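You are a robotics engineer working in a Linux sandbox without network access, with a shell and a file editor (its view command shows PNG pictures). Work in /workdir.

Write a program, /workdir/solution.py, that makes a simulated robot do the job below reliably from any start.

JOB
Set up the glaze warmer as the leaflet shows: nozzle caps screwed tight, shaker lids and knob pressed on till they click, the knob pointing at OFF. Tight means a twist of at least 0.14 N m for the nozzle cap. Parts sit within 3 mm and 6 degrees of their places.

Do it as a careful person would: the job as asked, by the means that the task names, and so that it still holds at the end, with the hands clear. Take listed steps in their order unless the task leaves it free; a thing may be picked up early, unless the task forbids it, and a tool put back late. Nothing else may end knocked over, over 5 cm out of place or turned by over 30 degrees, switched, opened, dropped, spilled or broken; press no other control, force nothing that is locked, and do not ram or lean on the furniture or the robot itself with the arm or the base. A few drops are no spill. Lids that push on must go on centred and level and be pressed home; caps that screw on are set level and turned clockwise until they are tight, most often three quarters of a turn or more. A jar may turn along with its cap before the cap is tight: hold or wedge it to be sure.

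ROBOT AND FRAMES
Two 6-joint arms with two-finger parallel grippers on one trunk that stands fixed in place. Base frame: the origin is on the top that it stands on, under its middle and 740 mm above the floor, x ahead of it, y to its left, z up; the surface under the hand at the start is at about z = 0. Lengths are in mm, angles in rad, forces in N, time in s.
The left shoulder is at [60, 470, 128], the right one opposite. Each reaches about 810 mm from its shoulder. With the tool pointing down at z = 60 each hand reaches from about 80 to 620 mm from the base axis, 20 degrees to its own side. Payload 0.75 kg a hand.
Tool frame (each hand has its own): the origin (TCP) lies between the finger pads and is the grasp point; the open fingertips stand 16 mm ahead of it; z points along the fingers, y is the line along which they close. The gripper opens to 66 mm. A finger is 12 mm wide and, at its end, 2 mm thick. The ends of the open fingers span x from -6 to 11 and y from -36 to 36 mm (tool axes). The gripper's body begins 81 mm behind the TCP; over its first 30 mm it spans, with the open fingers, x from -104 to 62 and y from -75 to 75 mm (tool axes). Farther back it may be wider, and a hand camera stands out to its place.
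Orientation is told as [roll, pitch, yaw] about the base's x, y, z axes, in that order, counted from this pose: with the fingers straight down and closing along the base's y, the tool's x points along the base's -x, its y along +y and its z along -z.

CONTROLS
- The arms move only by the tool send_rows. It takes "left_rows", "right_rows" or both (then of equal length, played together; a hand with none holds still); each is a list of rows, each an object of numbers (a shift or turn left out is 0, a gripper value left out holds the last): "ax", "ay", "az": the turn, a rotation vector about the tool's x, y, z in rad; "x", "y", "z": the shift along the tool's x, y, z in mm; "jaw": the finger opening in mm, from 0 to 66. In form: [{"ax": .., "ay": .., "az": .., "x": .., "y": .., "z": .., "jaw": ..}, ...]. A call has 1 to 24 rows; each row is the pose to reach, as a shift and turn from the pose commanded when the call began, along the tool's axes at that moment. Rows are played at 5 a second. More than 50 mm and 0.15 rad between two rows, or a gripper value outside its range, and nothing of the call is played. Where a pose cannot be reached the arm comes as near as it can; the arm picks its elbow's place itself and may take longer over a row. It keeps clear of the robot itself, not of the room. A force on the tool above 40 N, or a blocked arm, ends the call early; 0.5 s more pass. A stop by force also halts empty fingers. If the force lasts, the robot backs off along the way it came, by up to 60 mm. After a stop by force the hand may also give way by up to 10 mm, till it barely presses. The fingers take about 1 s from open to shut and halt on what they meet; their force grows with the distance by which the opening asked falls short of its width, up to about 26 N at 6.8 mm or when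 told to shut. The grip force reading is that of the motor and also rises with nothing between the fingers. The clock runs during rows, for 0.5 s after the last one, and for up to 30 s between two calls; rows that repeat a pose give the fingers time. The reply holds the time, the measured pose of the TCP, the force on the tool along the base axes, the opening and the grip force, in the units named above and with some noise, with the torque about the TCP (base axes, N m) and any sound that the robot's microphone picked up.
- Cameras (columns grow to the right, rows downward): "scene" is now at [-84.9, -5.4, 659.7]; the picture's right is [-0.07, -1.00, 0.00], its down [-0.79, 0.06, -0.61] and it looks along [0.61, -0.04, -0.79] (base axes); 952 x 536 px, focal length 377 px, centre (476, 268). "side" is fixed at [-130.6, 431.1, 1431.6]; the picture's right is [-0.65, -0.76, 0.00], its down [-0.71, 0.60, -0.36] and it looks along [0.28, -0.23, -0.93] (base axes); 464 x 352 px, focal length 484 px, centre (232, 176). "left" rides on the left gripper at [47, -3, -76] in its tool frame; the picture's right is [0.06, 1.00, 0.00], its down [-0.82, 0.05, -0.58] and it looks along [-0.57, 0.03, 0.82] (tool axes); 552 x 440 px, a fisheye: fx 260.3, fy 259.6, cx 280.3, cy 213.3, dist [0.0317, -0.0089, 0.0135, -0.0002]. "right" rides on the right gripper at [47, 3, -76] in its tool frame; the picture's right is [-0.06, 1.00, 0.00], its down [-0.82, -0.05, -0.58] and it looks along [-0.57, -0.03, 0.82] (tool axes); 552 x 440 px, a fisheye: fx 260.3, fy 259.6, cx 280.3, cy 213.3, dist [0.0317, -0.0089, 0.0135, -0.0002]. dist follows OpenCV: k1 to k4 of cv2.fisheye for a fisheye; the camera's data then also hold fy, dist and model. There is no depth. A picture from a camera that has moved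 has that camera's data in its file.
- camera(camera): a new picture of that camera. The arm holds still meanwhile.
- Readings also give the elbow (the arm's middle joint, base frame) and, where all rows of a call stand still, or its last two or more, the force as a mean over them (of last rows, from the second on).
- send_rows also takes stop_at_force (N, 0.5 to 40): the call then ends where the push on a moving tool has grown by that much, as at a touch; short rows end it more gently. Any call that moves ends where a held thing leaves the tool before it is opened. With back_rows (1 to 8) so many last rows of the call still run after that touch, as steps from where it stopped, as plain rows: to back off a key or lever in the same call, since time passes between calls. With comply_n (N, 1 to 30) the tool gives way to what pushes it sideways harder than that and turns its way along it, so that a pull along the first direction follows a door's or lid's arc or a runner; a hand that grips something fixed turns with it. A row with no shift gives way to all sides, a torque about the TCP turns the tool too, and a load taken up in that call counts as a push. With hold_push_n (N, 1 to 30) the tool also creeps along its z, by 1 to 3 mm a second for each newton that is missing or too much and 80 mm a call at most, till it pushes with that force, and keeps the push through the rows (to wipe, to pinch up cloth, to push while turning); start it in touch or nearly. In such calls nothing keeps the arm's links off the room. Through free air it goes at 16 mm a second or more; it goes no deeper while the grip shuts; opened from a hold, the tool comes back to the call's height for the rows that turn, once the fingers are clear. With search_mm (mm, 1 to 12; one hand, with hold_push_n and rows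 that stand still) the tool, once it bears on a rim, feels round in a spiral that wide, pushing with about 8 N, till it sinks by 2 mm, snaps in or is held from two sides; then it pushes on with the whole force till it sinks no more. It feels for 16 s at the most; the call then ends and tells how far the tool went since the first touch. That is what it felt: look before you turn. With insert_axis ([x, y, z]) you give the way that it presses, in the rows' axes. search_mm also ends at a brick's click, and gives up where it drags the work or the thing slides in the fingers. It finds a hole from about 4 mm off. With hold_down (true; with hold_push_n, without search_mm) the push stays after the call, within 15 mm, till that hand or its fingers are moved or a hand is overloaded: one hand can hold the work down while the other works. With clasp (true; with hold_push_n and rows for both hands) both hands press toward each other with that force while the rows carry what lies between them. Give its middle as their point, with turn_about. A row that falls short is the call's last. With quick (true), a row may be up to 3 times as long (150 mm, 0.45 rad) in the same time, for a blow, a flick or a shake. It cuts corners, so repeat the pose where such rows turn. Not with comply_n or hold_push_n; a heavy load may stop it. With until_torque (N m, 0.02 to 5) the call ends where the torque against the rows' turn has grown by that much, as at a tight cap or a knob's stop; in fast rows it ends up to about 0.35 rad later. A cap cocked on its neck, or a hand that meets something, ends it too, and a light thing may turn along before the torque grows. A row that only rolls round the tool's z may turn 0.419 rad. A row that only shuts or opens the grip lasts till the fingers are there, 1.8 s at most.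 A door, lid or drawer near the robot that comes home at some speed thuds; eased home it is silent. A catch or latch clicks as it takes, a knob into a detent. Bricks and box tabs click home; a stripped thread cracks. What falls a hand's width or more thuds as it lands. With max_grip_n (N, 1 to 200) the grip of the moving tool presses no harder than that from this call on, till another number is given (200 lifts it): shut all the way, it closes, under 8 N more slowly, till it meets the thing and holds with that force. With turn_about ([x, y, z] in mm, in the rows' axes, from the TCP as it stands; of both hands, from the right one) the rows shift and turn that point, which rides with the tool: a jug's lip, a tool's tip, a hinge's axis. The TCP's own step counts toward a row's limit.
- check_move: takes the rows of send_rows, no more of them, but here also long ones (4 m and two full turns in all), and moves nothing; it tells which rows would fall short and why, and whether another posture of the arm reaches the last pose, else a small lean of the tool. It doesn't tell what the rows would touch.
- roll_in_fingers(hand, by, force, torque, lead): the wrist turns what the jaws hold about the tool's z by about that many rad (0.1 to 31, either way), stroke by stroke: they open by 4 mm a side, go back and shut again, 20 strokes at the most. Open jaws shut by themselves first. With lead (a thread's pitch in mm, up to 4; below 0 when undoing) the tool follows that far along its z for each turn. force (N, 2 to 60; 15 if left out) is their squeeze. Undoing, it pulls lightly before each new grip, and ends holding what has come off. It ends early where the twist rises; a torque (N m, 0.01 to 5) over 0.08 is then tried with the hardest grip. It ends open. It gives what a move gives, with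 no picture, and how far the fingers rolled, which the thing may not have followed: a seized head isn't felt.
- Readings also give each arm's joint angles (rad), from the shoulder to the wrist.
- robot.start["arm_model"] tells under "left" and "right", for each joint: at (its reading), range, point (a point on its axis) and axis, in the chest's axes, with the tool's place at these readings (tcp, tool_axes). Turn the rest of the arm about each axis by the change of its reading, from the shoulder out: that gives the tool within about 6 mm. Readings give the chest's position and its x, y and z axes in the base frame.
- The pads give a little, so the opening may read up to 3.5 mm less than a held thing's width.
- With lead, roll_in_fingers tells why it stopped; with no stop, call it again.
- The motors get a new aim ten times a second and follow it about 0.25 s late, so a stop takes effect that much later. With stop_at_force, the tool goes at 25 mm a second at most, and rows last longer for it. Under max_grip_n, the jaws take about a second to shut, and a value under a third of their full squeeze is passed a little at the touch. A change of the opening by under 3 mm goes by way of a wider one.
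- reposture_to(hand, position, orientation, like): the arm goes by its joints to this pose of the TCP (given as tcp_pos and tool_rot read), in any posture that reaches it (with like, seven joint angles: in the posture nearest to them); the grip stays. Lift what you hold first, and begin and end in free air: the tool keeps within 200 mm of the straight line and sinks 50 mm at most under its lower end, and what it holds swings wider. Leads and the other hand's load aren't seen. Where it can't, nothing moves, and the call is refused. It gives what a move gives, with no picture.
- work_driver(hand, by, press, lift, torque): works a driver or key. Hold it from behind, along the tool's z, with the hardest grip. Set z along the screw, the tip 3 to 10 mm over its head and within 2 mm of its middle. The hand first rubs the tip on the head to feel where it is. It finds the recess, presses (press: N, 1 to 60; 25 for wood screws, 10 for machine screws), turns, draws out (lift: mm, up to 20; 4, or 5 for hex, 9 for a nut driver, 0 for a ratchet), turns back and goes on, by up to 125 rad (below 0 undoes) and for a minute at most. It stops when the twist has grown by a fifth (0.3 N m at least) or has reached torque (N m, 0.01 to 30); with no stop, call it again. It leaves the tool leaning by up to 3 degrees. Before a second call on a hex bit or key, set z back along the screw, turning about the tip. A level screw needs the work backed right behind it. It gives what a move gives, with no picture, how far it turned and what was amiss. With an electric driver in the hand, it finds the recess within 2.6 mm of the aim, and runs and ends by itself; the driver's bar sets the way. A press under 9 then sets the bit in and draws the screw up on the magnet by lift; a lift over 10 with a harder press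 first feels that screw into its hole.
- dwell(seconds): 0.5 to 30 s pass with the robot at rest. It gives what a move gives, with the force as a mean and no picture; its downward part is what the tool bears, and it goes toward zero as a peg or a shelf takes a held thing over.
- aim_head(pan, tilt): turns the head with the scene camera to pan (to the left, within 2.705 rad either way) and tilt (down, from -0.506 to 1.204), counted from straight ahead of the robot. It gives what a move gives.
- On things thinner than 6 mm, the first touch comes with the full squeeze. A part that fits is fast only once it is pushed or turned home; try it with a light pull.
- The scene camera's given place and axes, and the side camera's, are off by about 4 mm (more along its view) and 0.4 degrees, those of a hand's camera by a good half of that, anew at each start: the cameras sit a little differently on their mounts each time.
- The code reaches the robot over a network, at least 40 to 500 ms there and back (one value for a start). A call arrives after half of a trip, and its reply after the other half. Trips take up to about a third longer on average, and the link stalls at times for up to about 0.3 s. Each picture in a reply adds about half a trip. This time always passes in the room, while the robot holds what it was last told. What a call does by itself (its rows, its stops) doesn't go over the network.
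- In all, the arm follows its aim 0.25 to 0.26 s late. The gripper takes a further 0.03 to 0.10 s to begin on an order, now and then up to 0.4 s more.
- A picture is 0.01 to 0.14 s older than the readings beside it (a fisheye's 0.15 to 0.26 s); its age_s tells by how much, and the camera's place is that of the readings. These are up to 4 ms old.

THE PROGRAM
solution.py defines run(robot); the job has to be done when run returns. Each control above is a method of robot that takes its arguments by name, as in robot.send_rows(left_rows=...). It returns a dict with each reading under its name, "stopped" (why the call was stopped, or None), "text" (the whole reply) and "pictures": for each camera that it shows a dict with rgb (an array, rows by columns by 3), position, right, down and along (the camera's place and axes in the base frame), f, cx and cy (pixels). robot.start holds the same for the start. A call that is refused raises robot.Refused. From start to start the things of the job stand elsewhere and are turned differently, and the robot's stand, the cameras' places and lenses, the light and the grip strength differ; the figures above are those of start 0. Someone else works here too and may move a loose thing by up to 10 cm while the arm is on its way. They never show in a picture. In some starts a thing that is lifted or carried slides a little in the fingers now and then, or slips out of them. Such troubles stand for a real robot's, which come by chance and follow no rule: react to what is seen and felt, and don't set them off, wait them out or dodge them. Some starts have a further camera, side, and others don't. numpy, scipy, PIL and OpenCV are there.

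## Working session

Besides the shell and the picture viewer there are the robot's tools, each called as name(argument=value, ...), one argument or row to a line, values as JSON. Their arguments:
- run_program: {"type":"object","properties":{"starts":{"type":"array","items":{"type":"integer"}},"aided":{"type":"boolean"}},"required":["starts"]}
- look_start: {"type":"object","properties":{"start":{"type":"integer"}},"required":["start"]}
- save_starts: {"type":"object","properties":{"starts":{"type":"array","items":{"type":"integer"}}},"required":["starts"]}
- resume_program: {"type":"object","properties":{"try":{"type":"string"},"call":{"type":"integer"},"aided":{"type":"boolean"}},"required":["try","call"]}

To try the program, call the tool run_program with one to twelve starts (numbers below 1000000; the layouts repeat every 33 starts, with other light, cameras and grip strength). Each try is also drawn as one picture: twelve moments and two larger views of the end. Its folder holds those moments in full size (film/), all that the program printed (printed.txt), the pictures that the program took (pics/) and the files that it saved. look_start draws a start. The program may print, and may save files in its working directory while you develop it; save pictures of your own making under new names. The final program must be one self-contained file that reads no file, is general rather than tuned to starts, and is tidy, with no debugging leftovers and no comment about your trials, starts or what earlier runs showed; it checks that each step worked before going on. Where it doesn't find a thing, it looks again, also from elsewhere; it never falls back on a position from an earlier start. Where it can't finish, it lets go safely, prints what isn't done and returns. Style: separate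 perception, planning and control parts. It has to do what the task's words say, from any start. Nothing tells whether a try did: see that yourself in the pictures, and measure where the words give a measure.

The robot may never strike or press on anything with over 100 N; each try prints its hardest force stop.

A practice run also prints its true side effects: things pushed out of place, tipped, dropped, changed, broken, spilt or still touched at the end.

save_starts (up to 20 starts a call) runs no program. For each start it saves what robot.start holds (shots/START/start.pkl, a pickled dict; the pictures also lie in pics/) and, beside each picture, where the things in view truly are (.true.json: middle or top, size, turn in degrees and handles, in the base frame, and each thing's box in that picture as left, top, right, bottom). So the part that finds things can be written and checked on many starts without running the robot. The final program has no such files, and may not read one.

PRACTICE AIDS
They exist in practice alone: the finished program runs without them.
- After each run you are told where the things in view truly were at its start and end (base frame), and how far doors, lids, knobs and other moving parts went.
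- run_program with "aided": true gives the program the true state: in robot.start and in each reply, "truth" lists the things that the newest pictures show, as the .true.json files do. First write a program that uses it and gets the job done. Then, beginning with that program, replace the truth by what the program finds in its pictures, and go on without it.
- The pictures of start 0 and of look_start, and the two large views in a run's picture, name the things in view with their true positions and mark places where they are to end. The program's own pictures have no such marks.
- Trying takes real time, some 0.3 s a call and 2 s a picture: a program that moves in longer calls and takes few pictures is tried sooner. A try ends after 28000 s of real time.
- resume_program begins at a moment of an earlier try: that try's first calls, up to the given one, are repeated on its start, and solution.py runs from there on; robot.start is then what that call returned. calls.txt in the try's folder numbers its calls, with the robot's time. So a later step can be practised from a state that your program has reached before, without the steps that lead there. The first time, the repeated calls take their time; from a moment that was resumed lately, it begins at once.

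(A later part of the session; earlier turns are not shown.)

```bash
cd /workdir && cat src/i_job.py
```

```text
# ======================================================================================
# Control: handling parts under the hand's camera
# ======================================================================================

class Worker:
    """One arm at work: it gets about, and takes, fits, fastens and leaves parts."""
    TIGHT = 0.2         # N m
    CAP_SQUEEZE = 13    # N

    def __init__(self, arm, eyes):
        self.arm, self.hand, self.eyes, self.world = arm, arm.hand, eyes, eyes.world

    # ---- getting about

    def travel(self, joints, jaw=None):
        path = route(self.world, self.hand, joints, max(self.hand.gap, jaw or 0))
        if path is None:
            raise Setback(f"the {self.hand.name} arm finds no free way")
        #D note(' route', self.hand.name, 'gap %.1f' % Room(self.world, self.hand).least_gap(path[len(path)//4:1+3*len(path)//4], self.hand.gap).min(), 'top %.0f' % self.hand.chain.forward(path)[:, 2, 3].max())
        self.arm.move(path, jaw=jaw)

    def slide(self, *tools, **options):
        """Goes through tool poses on straight lines."""
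        legs = itertools.pairwise([self.hand.tool, *tools])
        self.arm.move(np.vstack([straight(self.hand, start, end)[1:] for start, end in legs]), **options)

    def steer(self, tool, pivot, tolerance, tries=3):
        """Brings the tool to a pose from above, till its point `pivot` is within `tolerance` sideways."""
        hand, point = self.hand, pose(position=pivot)
        start, goal = (within_reach(hand, shifted(tool, height * Z), pivot) for height in (6, 0))
        for _ in range(tries):
            miss = twist_between(hand.tool @ point, hand.tool_at(goal) @ point)
            #D note('  steer', miss/UN)
            if length(miss[3:5]) < tolerance and abs(miss[5]) < 1.5 and length(miss[:3]) < 1.5 * DEG * tolerance:
                return
            self.arm.run_up(start, goal)

    def unfold(self):
        """Leaves the starting pose upward and swings out of the head camera's view."""
        waist, *_, wrist = self.hand.joints
        self.arm.move([np.r_[waist, RAISED, wrist], np.r_[0, RAISED, 0], PARKED], jaw=FULL_GAP)

    def park(self):
        if abs(self.hand.joints - PARKED).max() > 0.1:
            self.travel(PARKED)

    def look(self, focus=()):
        self.eyes.look(self.hand, focus)
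        if self.world.warmer.support < 0.3:
            raise Setback("the warmer isn't seen where it was")

    def views(self, targets, distance):
        """Pictures of those of the targets that this arm can get a view of."""
        pictures = []
        for target in targets:
            joints = viewpoint(self.world, self.hand, target, distance)
            if joints is not None:
                with contextlib.suppress(Setback):
                    self.travel(joints, FULL_GAP)
                    pictures.append(self.eyes.look(self.hand))
        self.park()
        return pictures

    # ---- taking and leaving parts

    def locate(self, part):
        """The part's pose as seen now, which must be near the one expected."""
        expected = part.pose
        self.look([part])
        part.pose = nearest_spin(part.kind, part.pose, expected)
        change = twist_between(expected, part.pose)
        if not part.known or length(change[:3]) > 15 * DEG or length(change[3:]) > 12:
            raise Setback(f"the {part.kind.name} isn't where it was")
        return part.pose

    def take(self, part, grip, force=200):
        room, tool = Room(self.world, self.hand, without=[part]), part.pose @ grip.pose
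        self.travel(within_reach(self.hand, stand_off(room, tool, 65)), best_opening(room, tool, grip.width))
        self.slide(self.locate(part) @ grip.pose @ pose(position=-0.5 * Z), speed=20)
        self.steer(self.locate(part) @ grip.pose, PINCH, 1.5, tries=2)
        self.seize(part, grip.width, force)

    def seize(self, part, width, force=200):
        seen = inverse(self.hand.tool) @ part.pose
        self.arm.grip(0, force)
        #D note(' gap', self.hand.gap, width)
        if not max(width - 5.5, EMPTY_GAP) < self.hand.gap < width + 2.5:
            self.let_go(part, width)
            raise Setback(f"the fingers missed the {part.kind.name}")
        self.hand.take_hold(part, seen)

    def let_go(self, part, width):
        """Opens the fingers round a part and draws them back."""
        room = Room(self.world, self.hand, without=[part])
        self.arm.grip(best_opening(room, self.hand.tool, width))
        self.hand.load = None
        self.slide(stand_off(room, self.hand.tool, 55), speed=20)

    def bring(self, transfer, height):
        """Carries the load to some height above where it is to be left, and returns that pose."""
        hand, stop = self.hand, transfer.stop
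        place = nearest_spin(hand.load.kind, stop.pose if stop.arrival is None else stop.arrival, transfer.release @ hand.hold)
        self.travel(within_reach(hand, shifted(place, height * Z) @ inverse(hand.hold), hand.hold[:3, 3]))
        return place

    def set_down(self, transfer):
        hand, part = self.hand, self.hand.load
        place = self.bring(transfer, 20)
        self.look()
        self.steer(shifted(place, 3 * Z) @ inverse(hand.hold), hand.hold[:3, 3], 2, tries=1)
        self.slide(shifted(hand.tool, (place[2, 3] - 1 - (hand.tool @ hand.hold)[2, 3]) * Z), speed=5, free=False)
        part.pose = self.world.nearest_rest(part.kind, hand.tool @ hand.hold)
        part.doubt = spread([0.1 * DEG, 0.1 * DEG, 3 * DEG], [3, 3, 0.15])
        self.let_go(part, hand.gap)
        self.look([part])

    # ---- putting parts into their seats

    def watch(self, seat):
        """The load's pose as seen now."""
        hand, before = self.hand, self.hand.seized
        self.look([] if seat.host.kind in (WARMER, INSERT) else [seat.host])
        if hand.load.support < 0.3:
            raise Setback(f"the {seat.kind.name} isn't seen in the fingers")
        if length(twist_between(before, hand.seized)[:3]) > 10 * DEG:
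            raise Setback(f"the {seat.kind.name} has slid in the fingers")
        return hand.tool @ hand.hold

    def mount(self, seat, transfer):
        like = self.bring(transfer, seat.depth + 25)
        self.watch(seat)
        for gate in seat.gates:
            self.enter(seat, gate, like)
        if not seat.kind.squat:
            self.sink(seat, like)

    def enter(self, seat, gate, like):
        """Tries the load into an opening, lightly, and each time a little more aside, till it is seen inside."""
        hand, clicks = self.hand, self.arm.drives.clicks
        for attempt in range(8):
            aside = np.r_[DEG * np.sin(1.9 * attempt) * Z, 0.55 * np.sqrt(attempt) * about(2, 2.4 * attempt)[0]]
            for last in (False, True):
                poses = gate.way_in(seat.kind, twisted(seat.nearest(like), aside), hand.chain.shoulder)
                self.steer(poses[0] @ inverse(hand.hold), hand.hold[:3, 3], 0.7 if gate.across else 0.4, 3 if last else 1)
                if last:
                    start = pose(poses[0][:3, :3], np.r_[poses[0][:2, 3], (hand.tool @ hand.hold)[2, 3]])
                    #D note('  aimed', twist_between(hand.tool @ hand.hold, poses[0])/UN)
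                    self.slide(*(poses[1:] @ inverse(start) @ hand.tool), speed=10 if gate.across else 5, free=False)
                heights = seat.foot_heights(self.watch(seat)) - gate.height
            #D note(' PECK', seat.label, attempt, '%.1f %.1f' % (heights.min(), heights.max()))
            if heights.max() < -0.4 * gate.stroke or self.arm.drives.clicks > clicks:
                return
            self.slide(shifted(hand.tool, (8 - heights.min()) * Z), speed=8, free=False)
        raise Setback(f"the {seat.kind.name} doesn't go in")

    def sink(self, seat, like):
        """Lowers the load to the bottom of its seat in short steps, easing off where it sticks."""
        hand = self.hand
        for _ in range(3):
            path = straight(hand, hand.tool, shifted(seat.nearest(like), -1.5 * Z) @ inverse(hand.hold))[1:]
            for piece in np.array_split(path, (len(path) + 1) // 2):
                self.arm.move(piece, speed=8, free=False)
                if hand.tool[2, 3] - hand.tool_at(piece[-1])[2, 3] > 5:
                    break
            if seat.foot_heights(self.watch(seat)).max() < 2 + seat.kind.radius / 50:
                return
            self.slide(shifted(hand.tool, 4 * Z), speed=8, free=False)
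        raise Setback(f"the {seat.kind.name} sticks on its way in")

    # ---- fastening

    def press_home(self, seat, clicks):
        """Presses the load on, ever harder, till more than so many clicks have been heard."""
        hand, drives = self.hand, self.arm.drives
        home = within_reach(hand, shifted(hand.tool, -seat.foot_heights(hand.tool @ hand.hold).mean() * Z))
        for force in (10, 16, 22, 28):
            self.arm.press(home, force)
            #D note(' press', force, drives.clicks - clicks, seat.foot_heights(hand.tool @ hand.hold).mean().round(1), DEV.last[hand.name + '_force'])
            if drives.clicks > clicks:
                break
        self.arm.press(hand.joints, 0)
        if drives.clicks == clicks:
            raise Setback(f"the {seat.label} doesn't click")

    def screw(self, seat):
        """Turns the held cap clockwise about its own axis till it is tight."""
        hand, place = self.hand, seat.pose
        for _ in range(24):
            cap = self.watch(seat)
            upright = shifted(nearest_spin(CAP, place, cap), (cap[2, 3] - place[2, 3]) * Z)
            path, angle = turning(hand, upright @ inverse(hand.hold), place[:3, 3], 1.4, sink=2)
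            if angle < 0.2:
                self.wind_back(seat)
            elif self.stroke(path):
                return
        raise Setback(f"the {seat.label} doesn't get tight")

    def stroke(self, path):
        try:
            self.arm.move(path, speed=30, free=False, until_torque=self.TIGHT)
        except Setback as setback:
            if "torque" not in str(setback):
                raise
            return True
        return False

    def wind_back(self, seat):
        """Opens the fingers, turns the wrist back round the cap, and takes a new grip."""
        hand, cap, width = self.hand, self.hand.load, self.hand.gap + 1
        cap.pose, cap.doubt, cap.seated = hand.tool @ hand.hold, snug(CAP), True
        path, _ = turning(hand, shifted(hand.tool, 2 * Z), cap.pose[:3, 3], -5.6)
        self.arm.grip(width + 18)
        hand.load = None
        self.arm.move(path)
        like = hand.tool @ hand.hold
        self.steer(nearest_spin(CAP, self.locate(cap), like) @ inverse(hand.hold), PINCH, 1.0, tries=2)
        self.seize(cap, width, self.CAP_SQUEEZE)


# ======================================================================================
# The job
# ======================================================================================

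class Job:
    """Works through the leaflet's steps."""

    def __init__(self, robot):
        self.world = World(robot.start)
        self.drives = Drives(robot, self.world)
        self.eyes = Eyes(self.drives.call, self.world)
        self.workers = {hand: Worker(arm, self.eyes) for hand, arm in self.drives.arms.items()}
        self.seats = seats_of(self.world)

    def overview(self):
        for worker in self.workers.values():
            worker.park()
        for pan, tilt in ((0.0, 1.02), (0.25, 0.9), (-0.25, 0.9)):
            self.drives.call("aim_head", pan=pan, tilt=tilt)
            picture = self.eyes.overview()
            if picture:
                return picture
        raise Setback("the warmer isn't to be seen")

    def survey(self, scatter=0):
        """Looks over the whole table with all cameras for the parts that are missing."""
        pictures = [self.overview()]
        for hand, worker in self.workers.items():
            side = [1, -hand.chain.sense, 1]
            targets = np.r_[carry(self.world.warmer.pose, np.multiply([(-60, 140, 0), (140, 170, 0), (170, 400, 0)], side)),
                            np.multiply([(210, 380, 0)], side)]
            pictures += worker.views(targets + scatter * RANDOM.normal(size=targets.shape) * [1, 1, 0], 330)
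        self.eyes.search(pictures, self.world.parts)
        #D for p in self.world.parts: note('found', p.kind.name, p.known, p.centre, '%.0f' % (tilt_of(p.pose)/DEG))

    def find(self, kind):
        """A loose part of this kind.  If none is known, it is sought where it was last seen, then everywhere."""
        parts = [part for part in self.world.parts if part.kind is kind and not part.seated]
        if not any(part.known for part in parts):
            place, pictures = parts[0].centre * [1, 1, 0], [self.overview()]
            for hand, worker in self.workers.items():
                if 150 < length(place - hand.chain.shoulder) < 620 and place[0] > 50:
                    pictures += worker.views([place], 280)
            self.eyes.search(pictures, parts, place, 250)
        if not any(part.known for part in parts):
            self.survey(scatter=40)
        part = max(parts, key=lambda part: (any(hand.load is part for hand in self.workers), part.known, part.centre[1]))
        if not part.known:
            raise Setback(f"the {kind.name} isn't to be seen")
        return part

    def fetch(self, part, goal):
        """Has a part in one hand so that it can go to the goal, after what stop-overs that takes."""
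        for _ in range(5):
            held = any(hand.load is part for hand in self.workers)
            transfer = Planner(self.world, part).onward(goal) if held else Planner(self.world, part).transfer(goal)
            if transfer is None:
                break
            #D note('PLAN', part.kind.name, transfer.hand.name, 'final' if transfer.stop is goal else transfer.stop.pose[:3, 3], 'cost %.1f' % transfer.cost, 'lean %.0f %.0f' % (180-tilt_of(part.pose @ transfer.grip.pose)/DEG, 180-tilt_of(transfer.release)/DEG), part.centre)
            self.workers[self.world.other(transfer.hand)].park()
            if not held:
                self.workers[transfer.hand].take(part, transfer.grip)
            if transfer.stop is goal:
                return transfer
            self.workers[transfer.hand].set_down(transfer)
            if not part.known:
                raise Setback(f"the {part.kind.name} isn't where it was set down")
        raise Setback(f"there is no way to bring the {part.kind.name}")

    def fill(self, seat):
        transfer = self.fetch(self.find(seat.kind), seat.stop())
        worker, clicks = self.workers[transfer.hand], self.drives.clicks
        try:
            worker.mount(seat, transfer)
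            if seat.kind in (LID, KNOB):
                worker.press_home(seat, clicks)
        except Setback:
            if self.drives.clicks == clicks:
                raise
        self.leave(worker, seat)
        seat.done = seat.kind is not CAP

    def tighten(self, seat):
        hand, grip = screwing_grip(self.world, seat.part)
        if hand is None:
            raise Setback(f"no hand can turn the {seat.label}")
        #D note('PLAN', seat.label, hand.name, 'final', 'cost 0', 'lean %.0f' % (180-tilt_of(grip.pose)/DEG))
        worker = self.workers[hand]
        self.workers[self.world.other(hand)].park()
        worker.take(seat.part, grip, worker.CAP_SQUEEZE)
        try:
            worker.screw(seat)
        finally:
            if hand.load:
                self.leave(worker, seat)
        seat.done = True

    def leave(self, worker, seat):
        """Lets go of a part in its seat and checks that it sits there."""
        hand, part = worker.hand, worker.hand.load
        sunk = min(seat.foot_heights(hand.tool @ hand.hold).mean(), 0) if seat.kind is CAP else 0
        seat.part, part.pose, part.seated = part, shifted(seat.pose, sunk * Z), True
        self.persist(functools.partial(worker.let_go, part, hand.gap), 3)
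        if not self.eyes.confirm(hand, part):
            seat.part = None
            raise Setback(f"the {seat.label} doesn't sit in its place")
        #D note('SEATED', seat.label)

    def complete(self, seat):
        if seat.part is None:
            self.fill(seat)
        if not seat.done:
            self.tighten(seat)

    def recover(self):
        """Takes stock after a setback: what has left the fingers is missing."""
        for hand in self.workers:
            part = hand.load
            if part and hand.gap < EMPTY_GAP:
                part.pose, part.known, hand.load = hand.tool @ hand.hold, False, None

    def put_down_loads(self):
        for hand, worker in self.workers.items():
            transfer = hand.load and Planner(self.world, hand.load).onward()
            if transfer:
                worker.set_down(transfer)

    def persist(self, step, tries):
        """Takes a step, again after each setback, and tells whether it got through."""
        for _ in range(tries):
            try:
                step()
                return True
            except Setback as setback:
                print(str(setback)[:110])
                self.recover()
        return False

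    def run(self):
        for worker in self.workers.values():
            self.persist(worker.unfold, 2)
        if self.persist(self.survey, 2):
            for seat in self.seats:
                #D if not wanted(seat): continue
                if seat.host is self.world.warmer or seat.host.seated:
                    if not self.persist(functools.partial(self.complete, seat), 5):
                        self.persist(self.put_down_loads, 3)
        for worker in self.workers.values():
            self.persist(worker.park, 3)
        undone = [seat.label for seat in self.seats if not seat.done]
        print("Not done: " + ", ".join(undone) if undone else "The glaze warmer is set up.")


def run(robot):
    Job(robot).run()
```

```bash
cd /workdir && cat src/h_control.py
```

```text
# ======================================================================================
# Control: moving an arm
# ======================================================================================

class Setback(Exception):
    """Something didn't go as planned; the step is taken up again from what can be seen."""


class Friction:
    """How far each joint's command has to lead for the joint to move: a sag under the arm's weight,
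    plus or minus a dead zone.  A Kalman filter per joint follows how both differ from the usual."""
    WIDTHS = np.array([3, 17, 7, 5.5, 5, 5.5]) * 1e-3

    def __init__(self):
        self.state = np.zeros((6, 2))
        self.covariance = np.tile(np.diag([0.3, 0.2]) ** 2, (6, 1, 1))

    def lead(self, joints, directions):
        outward = np.sin(joints[1] + Chain.CRANK)
        sag = np.array([0, -13 - 19 * outward, -5, 0, -1, 0]) * 1e-3 + self.WIDTHS * self.state[:, 0]
        return sag + directions * self.WIDTHS * ([1, 0.76 + 0.41 * outward, 1, 1, 1, 1] + self.state[:, 1])

    def forget(self, share):
        self.covariance += share * np.diag([0.25, 0.08]) ** 2

    def observe(self, joints, directions, command):
        """Learns from where the joints came to rest; a direction of 0 stands for one that is unknown."""
        surplus = command - joints - self.lead(joints, directions)
        # A nearly straight arm may bend its elbow otherwise than asked, with the tool just where it should be.
        surplus -= surplus[2] / (1 + (joints[2] / 1.15) ** 6) * np.array([0, -0.5, 1, 0, -0.5, 0])
        surplus = np.clip(surplus / self.WIDTHS, -0.7, 0.7)
        for joint in np.flatnonzero(directions):
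            row = np.array([1, directions[joint]])
            gain = self.covariance[joint] @ row / (row @ self.covariance[joint] @ row + 0.13 ** 2)
            self.state[joint] = np.clip(self.state[joint] + gain * surplus[joint], [-3, -0.6], [3, 0.8])
            self.covariance[joint] -= np.outer(gain, row @ self.covariance[joint])


class Arm:
    """Drives one hand along paths of joint angles, making up for the friction of its joints."""
    STIFFNESS = np.array([43, 250, 240, 10.4, 37, 10.4])     # N m per rad
    ROW_FIELDS = ("x", "y", "z", "ax", "ay", "az", "jaw")

    def __init__(self, drives, hand):
        self.drives, self.hand, self.chain = drives, hand, hand.chain
        self.friction = Friction()
        self.command, self.anchored = hand.joints.copy(), False

    def anchor(self):
        """Rows count from the pose last commanded; this makes that pose known again without moving the arm."""
        command = self.hand.joints + self.friction.lead(self.hand.joints, 0)
        tool = self.chain.forward(command)
        with contextlib.suppress(Setback):
            self.drives.call("reposture_to", hand=self.hand.name, position=tool[:3, 3].tolist(),
                             orientation=Rotation.from_matrix(tool[:3, :3] @ DOWN).as_euler("xyz").tolist(),
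                             like=np.insert(command, 2, 0).tolist())
            self.command, self.anchored = command, True

    def send(self, commands, jaw=None, **options):
        """Plays joint commands as rows, with further rows between those that lie too far apart."""
        rows = [self.command]
        for command in np.clip(commands, self.chain.LOW - 0.03, self.chain.HIGH + 0.02):
            step = twist_between(self.chain.forward(rows[-1]), self.chain.forward(command))
            count = int(max(length(step[3:]) / 48.5, length(step[:3]) / 0.146)) + 1
            rows += list(np.linspace(rows[-1], command, count + 1)[1:])
        for batch in np.array_split(np.array(rows[1:]), (len(rows) + 22) // 24):
            moves = inverse(self.chain.forward(self.command)) @ self.chain.forward(batch)
            values = [np.r_[move[:3, 3], turn_vector(move[:3, :3]), [] if jaw is None else [jaw]] for move in moves]
            named = [dict(zip(self.ROW_FIELDS, row.tolist())) for row in values]
            self.drives.call("send_rows", **{f"{self.hand.name}_rows": named}, **options)
            self.command = batch[-1]

    def _paced(self, path, speed):
        """Postures along a path, one for each row: gently away, at `speed` mm a row, and gently in."""
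        path = finely(np.vstack(path), 0.01)
        tools = self.chain.forward(path)
        twists = np.array([twist_between(a, b) for a, b in zip(tools, tools[1:])])
        steps = np.maximum(length(twists[:, 3:]), 310 * length(twists[:, :3])) + 1e-6
        covered = np.cumsum(steps) - steps / 2
        times = np.r_[0, np.cumsum(steps / np.minimum(speed, 6 + 0.8 * np.minimum(covered, steps.sum() - covered)))]
        rows = np.linspace(0, times[-1], int(np.ceil(times[-1])) + 1)
        return np.array([np.interp(rows, times, angles) for angles in path.T]).T

    def _leading(self, postures):
        """The commands under which the joints pass through these postures, and the way that each joint
        last turns (0 where it turns too little to tell)."""
        commands, last, run = [self.command], postures[0], np.zeros(6)
        for posture in postures[1:]:
            step = np.where(abs(posture - last) > 0.0005, posture - last, 0)
            commands.append(np.where(step, posture + self.friction.lead(posture, np.sign(step)), commands[-1]))
            last, run = last + step, np.where(step * run < 0, step, run + step)
        return commands[1:], np.sign(run) * (abs(run) > 0.004)

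    def _follow(self, postures, free, **options):
        commands, directions = self._leading(postures)
        self.send(commands + commands[-1:], **options)
        self.friction.forget(0.05 + min(2 * length((postures[-1] - postures[0])[1:5]), 1))
        #D note('  mv', self.hand.name[0], len(postures), 'dq', (postures[-1]-postures[0])*1e3, 'miss', (self.hand.joints-postures[-1])*1e3, 'lead', (self.command-self.hand.joints)*1e3, ''.join('-0+'[int(d)+1] for d in directions), 'free' if free else 'touch', 'F%.0f' % length(np.array(DEV.last[self.hand.name+'_force'])))
        if free:
            self.friction.observe(self.hand.joints, directions, self.command)
            self.anchored &= abs(self.hand.joints - postures[-1]).max() < 0.04

    def move(self, *legs, speed=44, free=True, **options):
        """Follows paths of postures, with a halt after each.  In `free` air the friction is learnt from
        how the joints end."""
        if not self.anchored:
            self.anchor()
        starts = [self.hand.joints] + [leg[-1] for leg in legs]
        self._follow(np.vstack([self._paced(path, speed) for path in zip(starts, legs)]), free, **options)

    def run_up(self, start, goal):
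        """Comes to a posture with every joint in motion, which ends more exactly than a small step would."""
        if not self.anchored:
            self.anchor()
        start = goal - np.where(goal < start, -1, 1) * np.maximum(abs(goal - start), 0.005)
        self._follow([*self._paced([self.hand.joints, start], 14), start, goal], free=True)

    def press(self, joints, force):
        """Bears down in this posture on what the tool touches, with this force in N."""
        rates = self.chain.jacobian(joints, carry(self.chain.forward(joints), PINCH))[5] / 1000
        leads = -force * rates / self.STIFFNESS
        self.send([joints + leads + self.friction.lead(joints, np.clip(leads / 0.003, -1, 1))] * 2)

    def grip(self, gap, force=200):
        self.send([self.command] * 2, gap, max_grip_n=force)
        self.friction.forget(1)


class Drives:
    """Passes calls on to the robot and keeps the hands' readings up to date.  `clicks` counts the parts
    that were heard to snap on, less those that popped off."""

    def __init__(self, robot, world):
        self.robot, self.clicks = robot, 0
        self.arms = {hand: Arm(self, hand) for hand in world.hands}

    def call(self, name, **arguments):
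        try:
            reply = getattr(self.robot, name)(**arguments)
        except self.robot.Refused as refusal:
            reply = {"stopped": f"refused: {refusal}"}
        sounds = str(reply.get("heard"))
        self.clicks += sounds.count("snap") + sounds.count("click") - sounds.count("pop")
        trouble = reply["stopped"] or "out of reach" in reply["text"] and "a pose was out of reach"
        for hand, arm in self.arms.items():
            if f"{hand.name}_tcp_pos" in reply:
                hand.read(reply)
            if trouble:
                arm.command, arm.anchored = hand.joints.copy(), False
        if trouble:
            raise Setback(trouble)
        return reply
```

```bash
cd /workdir && cat src/g_plan.py
```

```text
# ======================================================================================
# Planning: clearance, grips, stop-overs and routes
# ======================================================================================

class Cloud:
    """Points on a moving shape, in clusters so that far ones can be skipped."""

    def __init__(self, points, count):
        seeds = farthest_apart(points, count)
        groups = [points[cdist(points, seeds).argmin(1) == k] for k in range(len(seeds))]
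        self.points = np.array([np.resize(group, (max(map(len, groups)), 3)) for group in groups], np.float32)
        self.middles = (self.points.min(1) + self.points.max(1)) / 2
        self.radii = length(self.points - self.middles[:, None]).max(1)


@functools.cache
def finger_cloud(gap):
    tip, root = FINGER_SOLIDS
    points = np.r_[tip.corners, tip.points[tip.points[:, 2] > -36], farthest_apart(root.points, 30)] + Y * gap / 2
    return Cloud(np.r_[points, points * [1, -1, 1]], 12)


@functools.cache
def load_cloud(kind):
    return Cloud(kind.outside, 6)


GRIPPER_CLOUD = Cloud(np.vstack([box_points(box, 17) for box in GRIPPER_BOXES]), 24)
FAR = 25.0


class Room:
    """Tells how far one arm and its load keep from everything else, up to FAR.  With `alone`, the other
    arm is taken to be parked."""

    def __init__(self, world, hand, without=(), alone=False):
        self.hand, other = hand, world.other(hand)
        posture = PARKED if alone else other.joints
        self.obstacles = [(world.warmer.pose, box) for box in ROOM_BOUNDS]
        self.obstacles += [(thing.pose, box) for thing in (world.warmer, world.leaflet, *world.standing())
                           if thing not in without for box in thing.kind.bounds]
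        self.obstacles += [(other.tool_at(posture), (*box, 0)) for box in (*GRIPPER_BOXES, (-28, 28, -58, 58, -82, 16))]
        self.obstacles += [(pose(position=middle), (-radius, radius) * 3 + (radius,))
                           for middle, radius in zip(other.link_balls(posture)[8:], other.LINK_RADII[8:])]
        posts = sorted([*ROBOT_POSTS, MAST], key=lambda post: post[1] * hand.chain.shoulder[1])
        self.obstacles += [(np.eye(4), (x - r, x + r, y - r, y + r, 0, top, r)) for x, y, r, top in posts]
        self.own_foot = sum(post[1] * hand.chain.shoulder[1] > 0 for post in posts)

    def gaps(self, cloud, poses):
        """The distance of a cloud from each obstacle (columns) for each pose (rows)."""
        result = np.full((len(poses), len(self.obstacles)), FAR)
        middles = carry(poses, cloud.middles)
        for column, (frame, box) in enumerate(self.obstacles):
            back = inverse(frame)
            rows, groups = np.nonzero(box_distance(carry(back, middles), box) < cloud.radii + FAR)
            if len(rows):
                points = carry((back @ poses[rows]).astype(np.float32), cloud.points[groups])
                np.minimum.at(result[:, column], rows, box_distance(points, np.float32(box)).min(1))
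        return result

    def body_gap(self, tools, joints):
        """The least distance of the gripper's body and of the arm, for each pose."""
        balls = self.hand.link_balls(joints)
        links = [(box_distance(carry(inverse(frame), balls), box) - self.hand.LINK_RADII).min(1)
                 for frame, box in self.obstacles[:-self.own_foot]]
        return np.minimum(np.min(links, axis=0), self.gaps(GRIPPER_CLOUD, tools).min(1))

    def least_gap(self, joints, opening):
        """The least distance of the whole arm and its load, for each posture."""
        hand, tools = self.hand, self.hand.tool_at(joints)
        least = np.minimum(self.body_gap(tools, joints), self.gaps(finger_cloud(round(opening)), tools).min(1))
        return np.minimum(least, self.gaps(load_cloud(hand.load.kind), tools @ hand.hold).min(1)) if hand.load else least


def within_reach(hand, tool, pivot=PINCH):
    """Joint angles for a tool pose; where it is out of reach, the tool leans outward about `pivot`."""
    point = carry(tool, pivot)
    sideways = unit(cross(point - hand.chain.shoulder, Z))
    leans = turn(np.outer(np.linspace(0, 1, 40) ** 1.6 * 1.2, sideways))
    joints = hand.joints_for(pose(leans, point - leans @ point) @ tool)
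    if abs(joints[0, 5]) > 2.5:
        joints[:, 5] = joints[0, 5] + wrapped(joints[:, 5] - joints[0, 5])
    slack = hand.chain.slack(joints * [1, 1, 1, 1, 1, 0])
    return np.clip(joints[np.minimum(slack, 0).argmax()], hand.chain.LOW, hand.chain.HIGH)


def straight(hand, start, end, pivot=PINCH):
    """Postures that take the tool from one pose to another, with `pivot` on a straight line."""
    start, end = (tool @ pose(position=pivot) for tool in (start, end))
    twist = twist_between(start, end)
    count = int(max(length(twist[3:]) / 12, length(twist[:3]) / 0.15)) + 1
    path = np.array([within_reach(hand, twisted(start, twist * k / count) @ pose(position=-pivot), pivot)
                     for k in range(count + 1)])
    path[:, 5] = np.clip(np.unwrap(path[:, 5]), hand.chain.LOW[5], hand.chain.HIGH[5])
    return path


def finely(path, step=0.04):
    return np.vstack([path[:1]] + [np.linspace(a, b, int(abs((b - a) * [1, 1, 1, 0.6, 0.6, 0.3]).max() / step) + 2)[1:]
                                   for a, b in zip(path, path[1:])])


PARKED = np.array([0.0, -0.45, 1.55, 0.0, 1.75, 0.0])
# Shoulder, elbow, forearm roll and wrist pitch for swinging the arm round: held high, and drawn in.
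RAISED, TUCKED = [-0.1, 1.2, 0, 1.85], [-0.75, 1.9, 0, 1.75]


def swung(shape, start, end):
    """Postures between two others in which the arm swings round in this shape."""
    return [np.r_[joints[0], shape, (start[5] + end[5]) / 2] for joints in (start, end)]


def aside(waist, start, end):
    """Postures between two others that swing the arm aside and turn the wrist there."""
    return [np.r_[waist, joints[1:]] for joints in (start, end)]


DETOURS = [lambda start, end: [], *(functools.partial(swung, shape) for shape in (RAISED, TUCKED)),
           *(functools.partial(aside, waist) for waist in (0.2, 0.6))]


def route(world, hand, goal, opening):
    """A path of postures to the goal that keeps as low as is safe, or None if all would hit something."""
    room, ends = Room(world, hand), np.array([hand.joints, goal])
    tools, best, least_lack = hand.tool_at(ends), None, np.inf
    at_ends = np.maximum(room.least_gap(ends, opening), [-np.inf, 0])
    rises = [straight(hand, tool, shifted(tool, Z * max(340 - tool[2, 3], 1))) for tool in tools]
    for rise, end in zip(rises, ends):
        rise[:, 5] = np.clip(rise[:, 5] - rise[0, 5] + end[5], hand.chain.LOW[5], hand.chain.HIGH[5])
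        rise[0] = end
    for detour, height in itertools.product(DETOURS, range(min(int(tools[:, 2, 3].min()), 340), 370, 30)):
        up, down = (rise[:1 + max(int((height - tool[2, 3]) / 12), 0)] for rise, tool in zip(rises, tools))
        path = finely(np.array([*up, *detour(up[-1], down[-1]), *down[::-1]]))
        places, gaps = hand.chain.forward(path)[:, :3, 3], room.least_gap(path, opening)
        wanted = np.min([gap - 3 + 0.3 * np.maximum(length(places - place) - 10, 0)
                         for gap, place in zip(at_ends, places[[0, -1]])], axis=0)
        lack = (np.minimum(wanted, 20) - gaps).max()
        if lack < least_lack - 1 and (gaps > np.minimum(wanted - 5, 2)).all():
            best, least_lack = path, lack
        if least_lack <= 0:
            break
    return best


def viewpoint(world, hand, target, distance):
    """A free posture in which a hand's camera has the target well above the fingertips, or None."""
    room, offset = Room(world, hand), (target - hand.chain.shoulder) * [1, 1, 0]
    sight = hand.mount[:3, 3] + distance * unit([-0.2, 0, 1])
    for lean in np.clip((length(offset) - 200) / 448, -0.3, 0.3) + np.array([0, -0.2, 0.2, -0.4, -0.6]):
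        rotation = about(2, heading(offset)) @ about(1, -lean) @ DOWN
        joints = within_reach(hand, pose(rotation, target - rotation @ sight), sight)
        wrist = hand.chain.links(joints)[2][-1]
        if (wrist - hand.chain.shoulder) @ unit(offset) > 70 and room.least_gap(joints[None], FULL_GAP)[0] > 20:
            return joints
    return None


def stand_off(room, tool, distance):
    """The tool's pose drawn back along its fingers, by `distance` or as far as there is room."""
    poses = tool @ pose(position=np.outer([1, 0.75, 0.5], -distance * Z))
    joints = np.array([within_reach(room.hand, drawn) for drawn in poses])
    return poses[np.minimum(room.body_gap(room.hand.tool_at(joints), joints), 10).argmax()]


def best_opening(room, tool, width):
    """How wide the fingers had best open round a part, between its neighbours."""
    openings = [min(width + extra, FULL_GAP) for extra in (22, 16, 12, 9)]
    return min(openings, key=lambda gap: crowding(room.gaps(finger_cloud(round(gap)), tool[None]), 8, np.inf).sum() - 0.1 * gap)


def turning(hand, tool, centre, angle, sink=0.0):
    """Postures that turn the tool clockwise about the upright through `centre`, by `angle` or as far as
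    the joints go, and the angle that they cover."""
    shares = np.linspace(0, 1, int(abs(angle) / 0.08) + 2)
    path = hand.joints_for(np.array([shifted(turned_about(tool, -angle * share * Z, centre), -sink * share * Z)
                                     for share in shares]))
    path[:, 5] = np.unwrap(np.r_[hand.joints[5], path[:, 5]])[1:]
    slack = hand.chain.slack(path)
    count = np.argmax(np.r_[slack < min(slack[0], 0.03) - 0.01, True])
    return np.clip(path[:count], hand.chain.LOW, hand.chain.HIGH), angle * shares[count - 1]


def screwing_grip(world, cap):
    """The hand, and its grip on a seated cap, that turn the cap farthest in one stroke."""
    options = []
    for hand in world.hands:
        room = Room(world, hand, without=[cap], alone=True)
        for grip in grips(*CAP_GRIP, (0,), (0, 4, 8, 12, 18)):
            tools = pose(about(2, -0.1 * np.arange(126)), cap.pose[:3, 3]) @ grip.pose
            joints = hand.joints_for(tools, 1)
            free = (hand.chain.slack(joints) > 0.12) & (room.least_gap(joints, grip.width + 14) > 2)
            blocked = np.flatnonzero(np.r_[True, ~free, True])
            first, count = blocked[np.diff(blocked).argmax()], np.diff(blocked).max() - 1
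            if count:
                merit = 0.1 * count + 2 * joints[first, 2] + 6 * tilt_of(grip.pose)
                options.append((merit, hand, Grip(inverse(cap.pose) @ tools[first], grip.width, 0)))
    return max(options, key=lambda option: option[0], default=(0, None, None))[1:]


@dataclass(eq=False)
class Stop:
    """A pose at which a part is taken or left.  It is let go in the pose `arrival` if that differs,
    and comes straight down over the last `depth`."""
    pose: np.ndarray
    arrival: np.ndarray = None
    depth: float = 6.0
    cost: float = 0.0
    strictness: float = 1.0


@dataclass(eq=False)
class Transfer:
    """One hand takes a part with a grip and leaves it at `stop`, with the tool at `release`."""
    hand: Hand
    grip: Grip
    stop: Stop
    release: np.ndarray
    cost: float


class Planner:
    """Finds the cheapest way of getting a part to its seat, if need be by setting it down on the way
    to stand it up or to pass it to the other hand."""
    STOP_COST = 5.0

    def __init__(self, world, part, whim=0.0):
        """With `whim`, the grips' costs are blurred by up to so much, so that another plan gets its turn."""
        self.world, self.part, self.kind = world, part, part.kind
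        holders = [hand for hand in world.hands if hand.load is part]
        choices = [Grip(inverse(hand.hold), hand.gap + 1.5, 0) for hand in holders] or self.kind.grips
        self.rooms = [Room(world, hand, without=[part], alone=True) for hand in holders or world.hands]
        self.grips = self.kind.spins[:, None] @ np.array([grip.pose for grip in choices])
        self.widths, costs = np.array([(grip.width, grip.cost) for grip in choices]).T
        self.penalties = costs / 2 + whim * RANDOM.random(self.grips.shape[:2])

    def grip_costs(self, room, stops, taking):
        """The cost of each grip at each stop, indexed by stop, spin and grip."""
        hand = room.hand
        places = np.array([stop.pose if taking or stop.arrival is None else stop.arrival for stop in stops])
        tools = places[:, None, None] @ self.grips
        costs = np.full(tools.shape[:3], np.inf)
        index = np.array(np.nonzero((tools[..., 2, 2] < -0.45) & (abs(tools[..., 2, 1]) < 0.55)))
        index = index[:, hand.chain.slack(hand.chain.solve(tools[tuple(index)])) > -0.4]
        tools = tools[tuple(index)]
        if not len(tools):
            return costs
        depth = np.array([stop.depth for stop in stops])[index[0]]
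        joints, above = hand.joints_for(tools, 1), hand.joints_for(shifted(tools, np.outer(depth + 4, Z)), 1)
        slack = np.minimum(hand.chain.slack(joints), hand.chain.slack(above))
        keep = (slack > 0.02) & (abs(joints[:, 5]) < 2.7)
        index, tools, joints, slack = index[:, keep], tools[keep], joints[keep], slack[keep]
        strictness = np.array([stop.strictness for stop in stops])[index[0]]
        lean, stretch = np.arccos(-tools[:, 2, 2].clip(-1, 1)), np.maximum(1.1 - joints[:, 2], 0)
        total = strictness * ((lean / 0.6) ** 2 + 3 * stretch ** 2) + (tools[:, 2, 1] / 0.25) ** 2 \
            + 4 * np.maximum(1 - slack / 0.35, 0) ** 2 + 0.05 * joints[:, 5] ** 2 + 0.3 * joints[:, 3] ** 2
        total += crowding(room.body_gap(tools, joints) - 2, 14)
        for width in np.unique(self.widths):
            same = np.flatnonzero((self.widths[index[2]] == width) & np.isfinite(total))
            total[same] += crowding(room.gaps(finger_cloud(round(width + 9)), tools[same]), 8, 5).sum(1)
        costs[tuple(index)] = total
        return costs + self.penalties

    def spots(self, count):
        """Level places with room all round, spread over the table, with a cost for each."""
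        places = lattice(np.arange(110, 520, 20), np.arange(-520, 521, 20), [0])
        rim = (self.kind.radius * 0.6 + 14) * about(2, np.arange(8) * np.pi / 4)[:, 0]
        ground = self.world.ground(places[:, None] + rim)
        places[:, 2] = ground[:, 0]
        places = places[(np.ptp(ground, axis=1) == 0) & (ground[:, 0] <= BOARD_TOP)]
        free = np.min([box_distance(carry(inverse(frame), places * [1, 1, 0] + 15 * Z), box)
                       for frame, box in self.rooms[0].obstacles if frame is not self.world.warmer.pose or box[5] > BOARD_TOP], axis=0)
        free -= self.kind.radius * 0.6
        spots = []
        while len(spots) < count and free.max() > 22:
            best = (np.minimum(free, 60) - 0.04 * abs(places[:, 1])).argmax()
            spots.append((places[best], 3 * max(1 - free[best] / 60, 0)))
            free[length(places - places[best]) < 75] = -1e3
        return spots

    def stopovers(self, thorough):
        """Poses in which the part can be set down on the way: upright, and if `thorough` also lying."""
        kind, stops = self.kind, []
        for place, cost in self.spots(14):
            for rest in kind.rests[:2 if thorough and not kind.squat else 1]:
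                turns = 8 if rest[2, 2] < 0.99 else max(12 // kind.folds, 1)
                for rotation in about(2, np.arange(turns) * np.pi / (4 if rest[2, 2] < 0.99 else 6)) @ rest:
                    stops.append(Stop(self.world.lowered(kind, pose(rotation, place - rotation @ kind.centre)), cost=cost))
            if thorough and kind.squat:
                for upright, axis in itertools.product(stops[-turns::2], about(2, np.arange(6) * np.pi / 3)[:, 0]):
                    arrival = self.world.lowered(kind, turned_about(upright.pose, axis * 35 * DEG, place))
                    stops.append(Stop(upright.pose, arrival, cost=cost + 2))
        return self._fitting(stops)

    def _fitting(self, stops):
        """Those stops at which the whole part is over level ground and clear of other things."""
        poses = np.reshape([stop.pose for stop in stops], (-1, 4, 4))
        outline = carry(poses, self.kind.centre + 1.1 * (self.kind.outside - self.kind.centre))
        clear = self.rooms[0].gaps(load_cloud(self.kind), shifted(poses, 12 * Z)).min(1) > 10
        return list(itertools.compress(stops, clear & (np.ptp(self.world.ground(outline), axis=1) == 0)))

    def transfer(self, goal):
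        """The first transfer of the best sequence, or None if there is none."""
        best = None
        for depth in range(3):
            if best is None or best.cost > depth * self.STOP_COST + 3:
                stops = self.stopovers(thorough=depth > 1) if depth else []
                best = self._cheapest([Stop(squared(self.part)), *stops, goal]) or best
        return best

    def onward(self, goal=None):
        """The transfer for a part that is already held: to the goal if that is easy, else to the table."""
        transfer = goal and self._easiest([goal])
        if transfer and transfer.cost < 3 * self.STOP_COST:
            return transfer
        hanging = about(2, np.arange(4) * np.pi / 2) @ DOWN @ self.rooms[0].hand.hold[:3, :3]
        stops = self.stopovers(thorough=True)
        stops += self._fitting([Stop(self.world.lowered(self.kind, pose(rotation, place - rotation @ self.kind.centre)), cost=cost + 20)
                                for place, cost in self.spots(14) for rotation in hanging])
        return self._easiest(stops) or transfer

    def _easiest(self, stops):
        costs = self.grip_costs(self.rooms[0], stops, False)[..., 0] + [[stop.cost] for stop in stops]
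        if not np.isfinite(costs.min()):
            return None
        target, spin = np.unravel_index(costs.argmin(), costs.shape)
        stop = stops[target]
        left = (stop.pose if stop.arrival is None else stop.arrival) @ self.grips[spin, 0]
        return Transfer(self.rooms[0].hand, Grip(self.grips[0, 0], self.widths[0], 0), stop, left, costs.min())

    def _cheapest(self, stops):
        taking = np.array([self.grip_costs(room, stops[:-1], True) for room in self.rooms])
        leaving = np.array([self.grip_costs(room, stops[1:], False) for room in self.rooms])
        legs = taking.min(2)[:, :, None] + leaving.min(2)[:, None]
        tolls = np.array([stop.cost + self.STOP_COST for stop in stops[1:-1]] + [0])
        onward = np.r_[np.full(len(stops) - 2, np.inf), 0]
        for _ in range(2):
            onward[:-1] = (legs.min((0, 3)) + tolls + onward).min(1)[1:]
        totals = legs[:, 0] + (tolls + onward)[:, None]
        if not np.isfinite(totals.min()):
            return None
        side, target, grip = np.unravel_index(totals.argmin(), totals.shape)
        stop = stops[target + 1]
        taken = stops[0].pose @ self.grips[taking[side, 0, :, grip].argmin(), grip]
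        left = (stop.pose if stop.arrival is None else stop.arrival) @ self.grips[leaving[side, target, :, grip].argmin(), grip]
        return Transfer(self.world.hands[side], Grip(inverse(self.part.pose) @ taken, self.widths[grip], 0), stop, left, totals.min())


def crowding(gaps, comfortable, brush=0.0):
    """The cost of coming so close; an overlap by up to `brush` just nudges a thing aside."""
    return np.where(gaps > -brush, 4 * np.maximum(1 - gaps / comfortable, 0) ** 2 + 3 * np.maximum(-gaps, 0), np.inf)


def squared(part):
    """A part's pose; a round one is spun about its axis till its y axis is level."""
    return part.pose @ pose(about(2, heading(-part.pose[2]))) if part.kind.folds == ROUND else part.pose


# ======================================================================================
# Planning: the leaflet's steps
# ======================================================================================

@dataclass(eq=False)
class Gate:
    """An opening that a part's foot meets `height` above its seat and is tried into by `stroke`.  A long
    part is slanted `along` and `across` itself so that one edge or corner goes in first; it is pushed
    against the walls and then levelled.  If its middle is `guided` already, it is turned instead of
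    shifted across."""
    height: float
    stroke: float
    along: float = 0.0
    across: float = 0.0
    guided: bool = False

    def way_in(self, kind, seated, shoulder):
        """The part's poses from just above the opening into it."""
        slants, halves = np.array([self.along, self.across]), kind.bounds[0, [1, 3]]
        sides = np.sign(slants) * np.sign((shoulder - seated[:3, 3]) @ seated[:3, :2])

        def at(shares, up, outward):
            """The pose with these shares of the slants, and the lowest corner so far up and outward."""
            slopes, shift = slants * shares, sides * outward
            yaw = self.guided * sides[0] * shift[1] / halves[0]
            return seated @ pose(about(2, yaw) @ turn(cross(Z, np.r_[sides * slopes, 0])),
                                 (shift[0], 0 if self.guided else shift[1], self.height + slopes @ halves + up))

        if not slants.any():
            return [at(0, 6, 0), at(0, -self.stroke, 0)]
        dip = -1.3 * (slants * halves)[slants > 0].min()
        way = [at(1, 6, -3), at(1, dip, -3), at(1, dip, 1.5)]
        if self.along:
            return way + [at((1, 0), dip, (2, 1)), at(0, -self.stroke, (1.5, 0))]
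        return way + [at(0, -self.stroke, 1)]


@dataclass(eq=False)
class Seat:
    """Where a part belongs: at `offset` in its host's frame.  `part` is the one that has been seen to
    sit there, and `done` tells that it is fast too."""
    label: str
    kind: Kind
    host: Thing
    offset: np.ndarray
    gates: list
    part: Thing = None
    done: bool = False
    tries: int = 0

    @property
    def depth(self):
        return self.gates[0].height

    @property
    def pose(self):
        entry = self.host.pose @ shifted(self.offset, self.depth * Z)
        return pose(about(2, heading(entry[:3, 0])), entry[:3, 3] - self.depth * Z)

    def stop(self):
        return Stop(self.pose, depth=self.depth, strictness=1 if self.kind is THERMOMETER else 4)

    def nearest(self, place):
        return nearest_spin(self.kind, self.pose, place)

    def foot_heights(self, place):
        """How far the points round the part's foot lie above their places."""
        return carry(place, self.kind.shell[self.kind.shell[:, 2] < 0.5])[:, 2] - self.pose[2, 3]

    def is_past(self, gate, place):
        """Whether the part's foot is well inside a gate."""
        miss = twist_between(self.nearest(place), place)
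        return length(miss[:3]) < 25 * DEG and length(miss[3:5]) < 9 \
            and self.foot_heights(place).max() < gate.height - 0.4 * gate.stroke


def seats_of(world):
    """The seats in the leaflet's order."""
    part = {thing.kind: thing for thing in world.parts}
    warmer, plate = world.warmer, part[PLATE]
    return [
        Seat("water insert", INSERT, warmer, pose(about(2, -np.pi / 2), (42.1, 0, 34)), [Gate(58, 15, 0.06, 0.17)]),
        Seat("well plate", PLATE, part[INSERT], pose(position=52 * Z), [Gate(34, 12, 0, 0.22), Gate(8.6, 9, 0.055, 0.12, True)]),
        Seat("thermometer", THERMOMETER, plate, pose(position=(88.7, 0, -38)), [Gate(42, 9)]),
        *[Seat(kind.name, kind, plate, pose(position=(x, 0, -48)), [Gate(52, 8)]) for kind, x in zip(BOTTLES, WELLS)],
        *[Seat(f"cap of the {kind.name}", CAP, part[kind], pose(position=111 * Z), [Gate(7, 7)]) for kind in BOTTLES],
        *[Seat(kind.name, kind, warmer, pose(position=ring), [Gate(11, 7)]) for kind, ring in zip(SHAKERS, RINGS)],
        *[Seat(f"lid of the {kind.name}", LID, part[kind], pose(position=52 * Z), [Gate(8, 7)]) for kind in SHAKERS],
        Seat("heat knob", KNOB, warmer, pose(about(2, np.pi), SHAFT + 2 * Z), [Gate(10, 7)])]
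```

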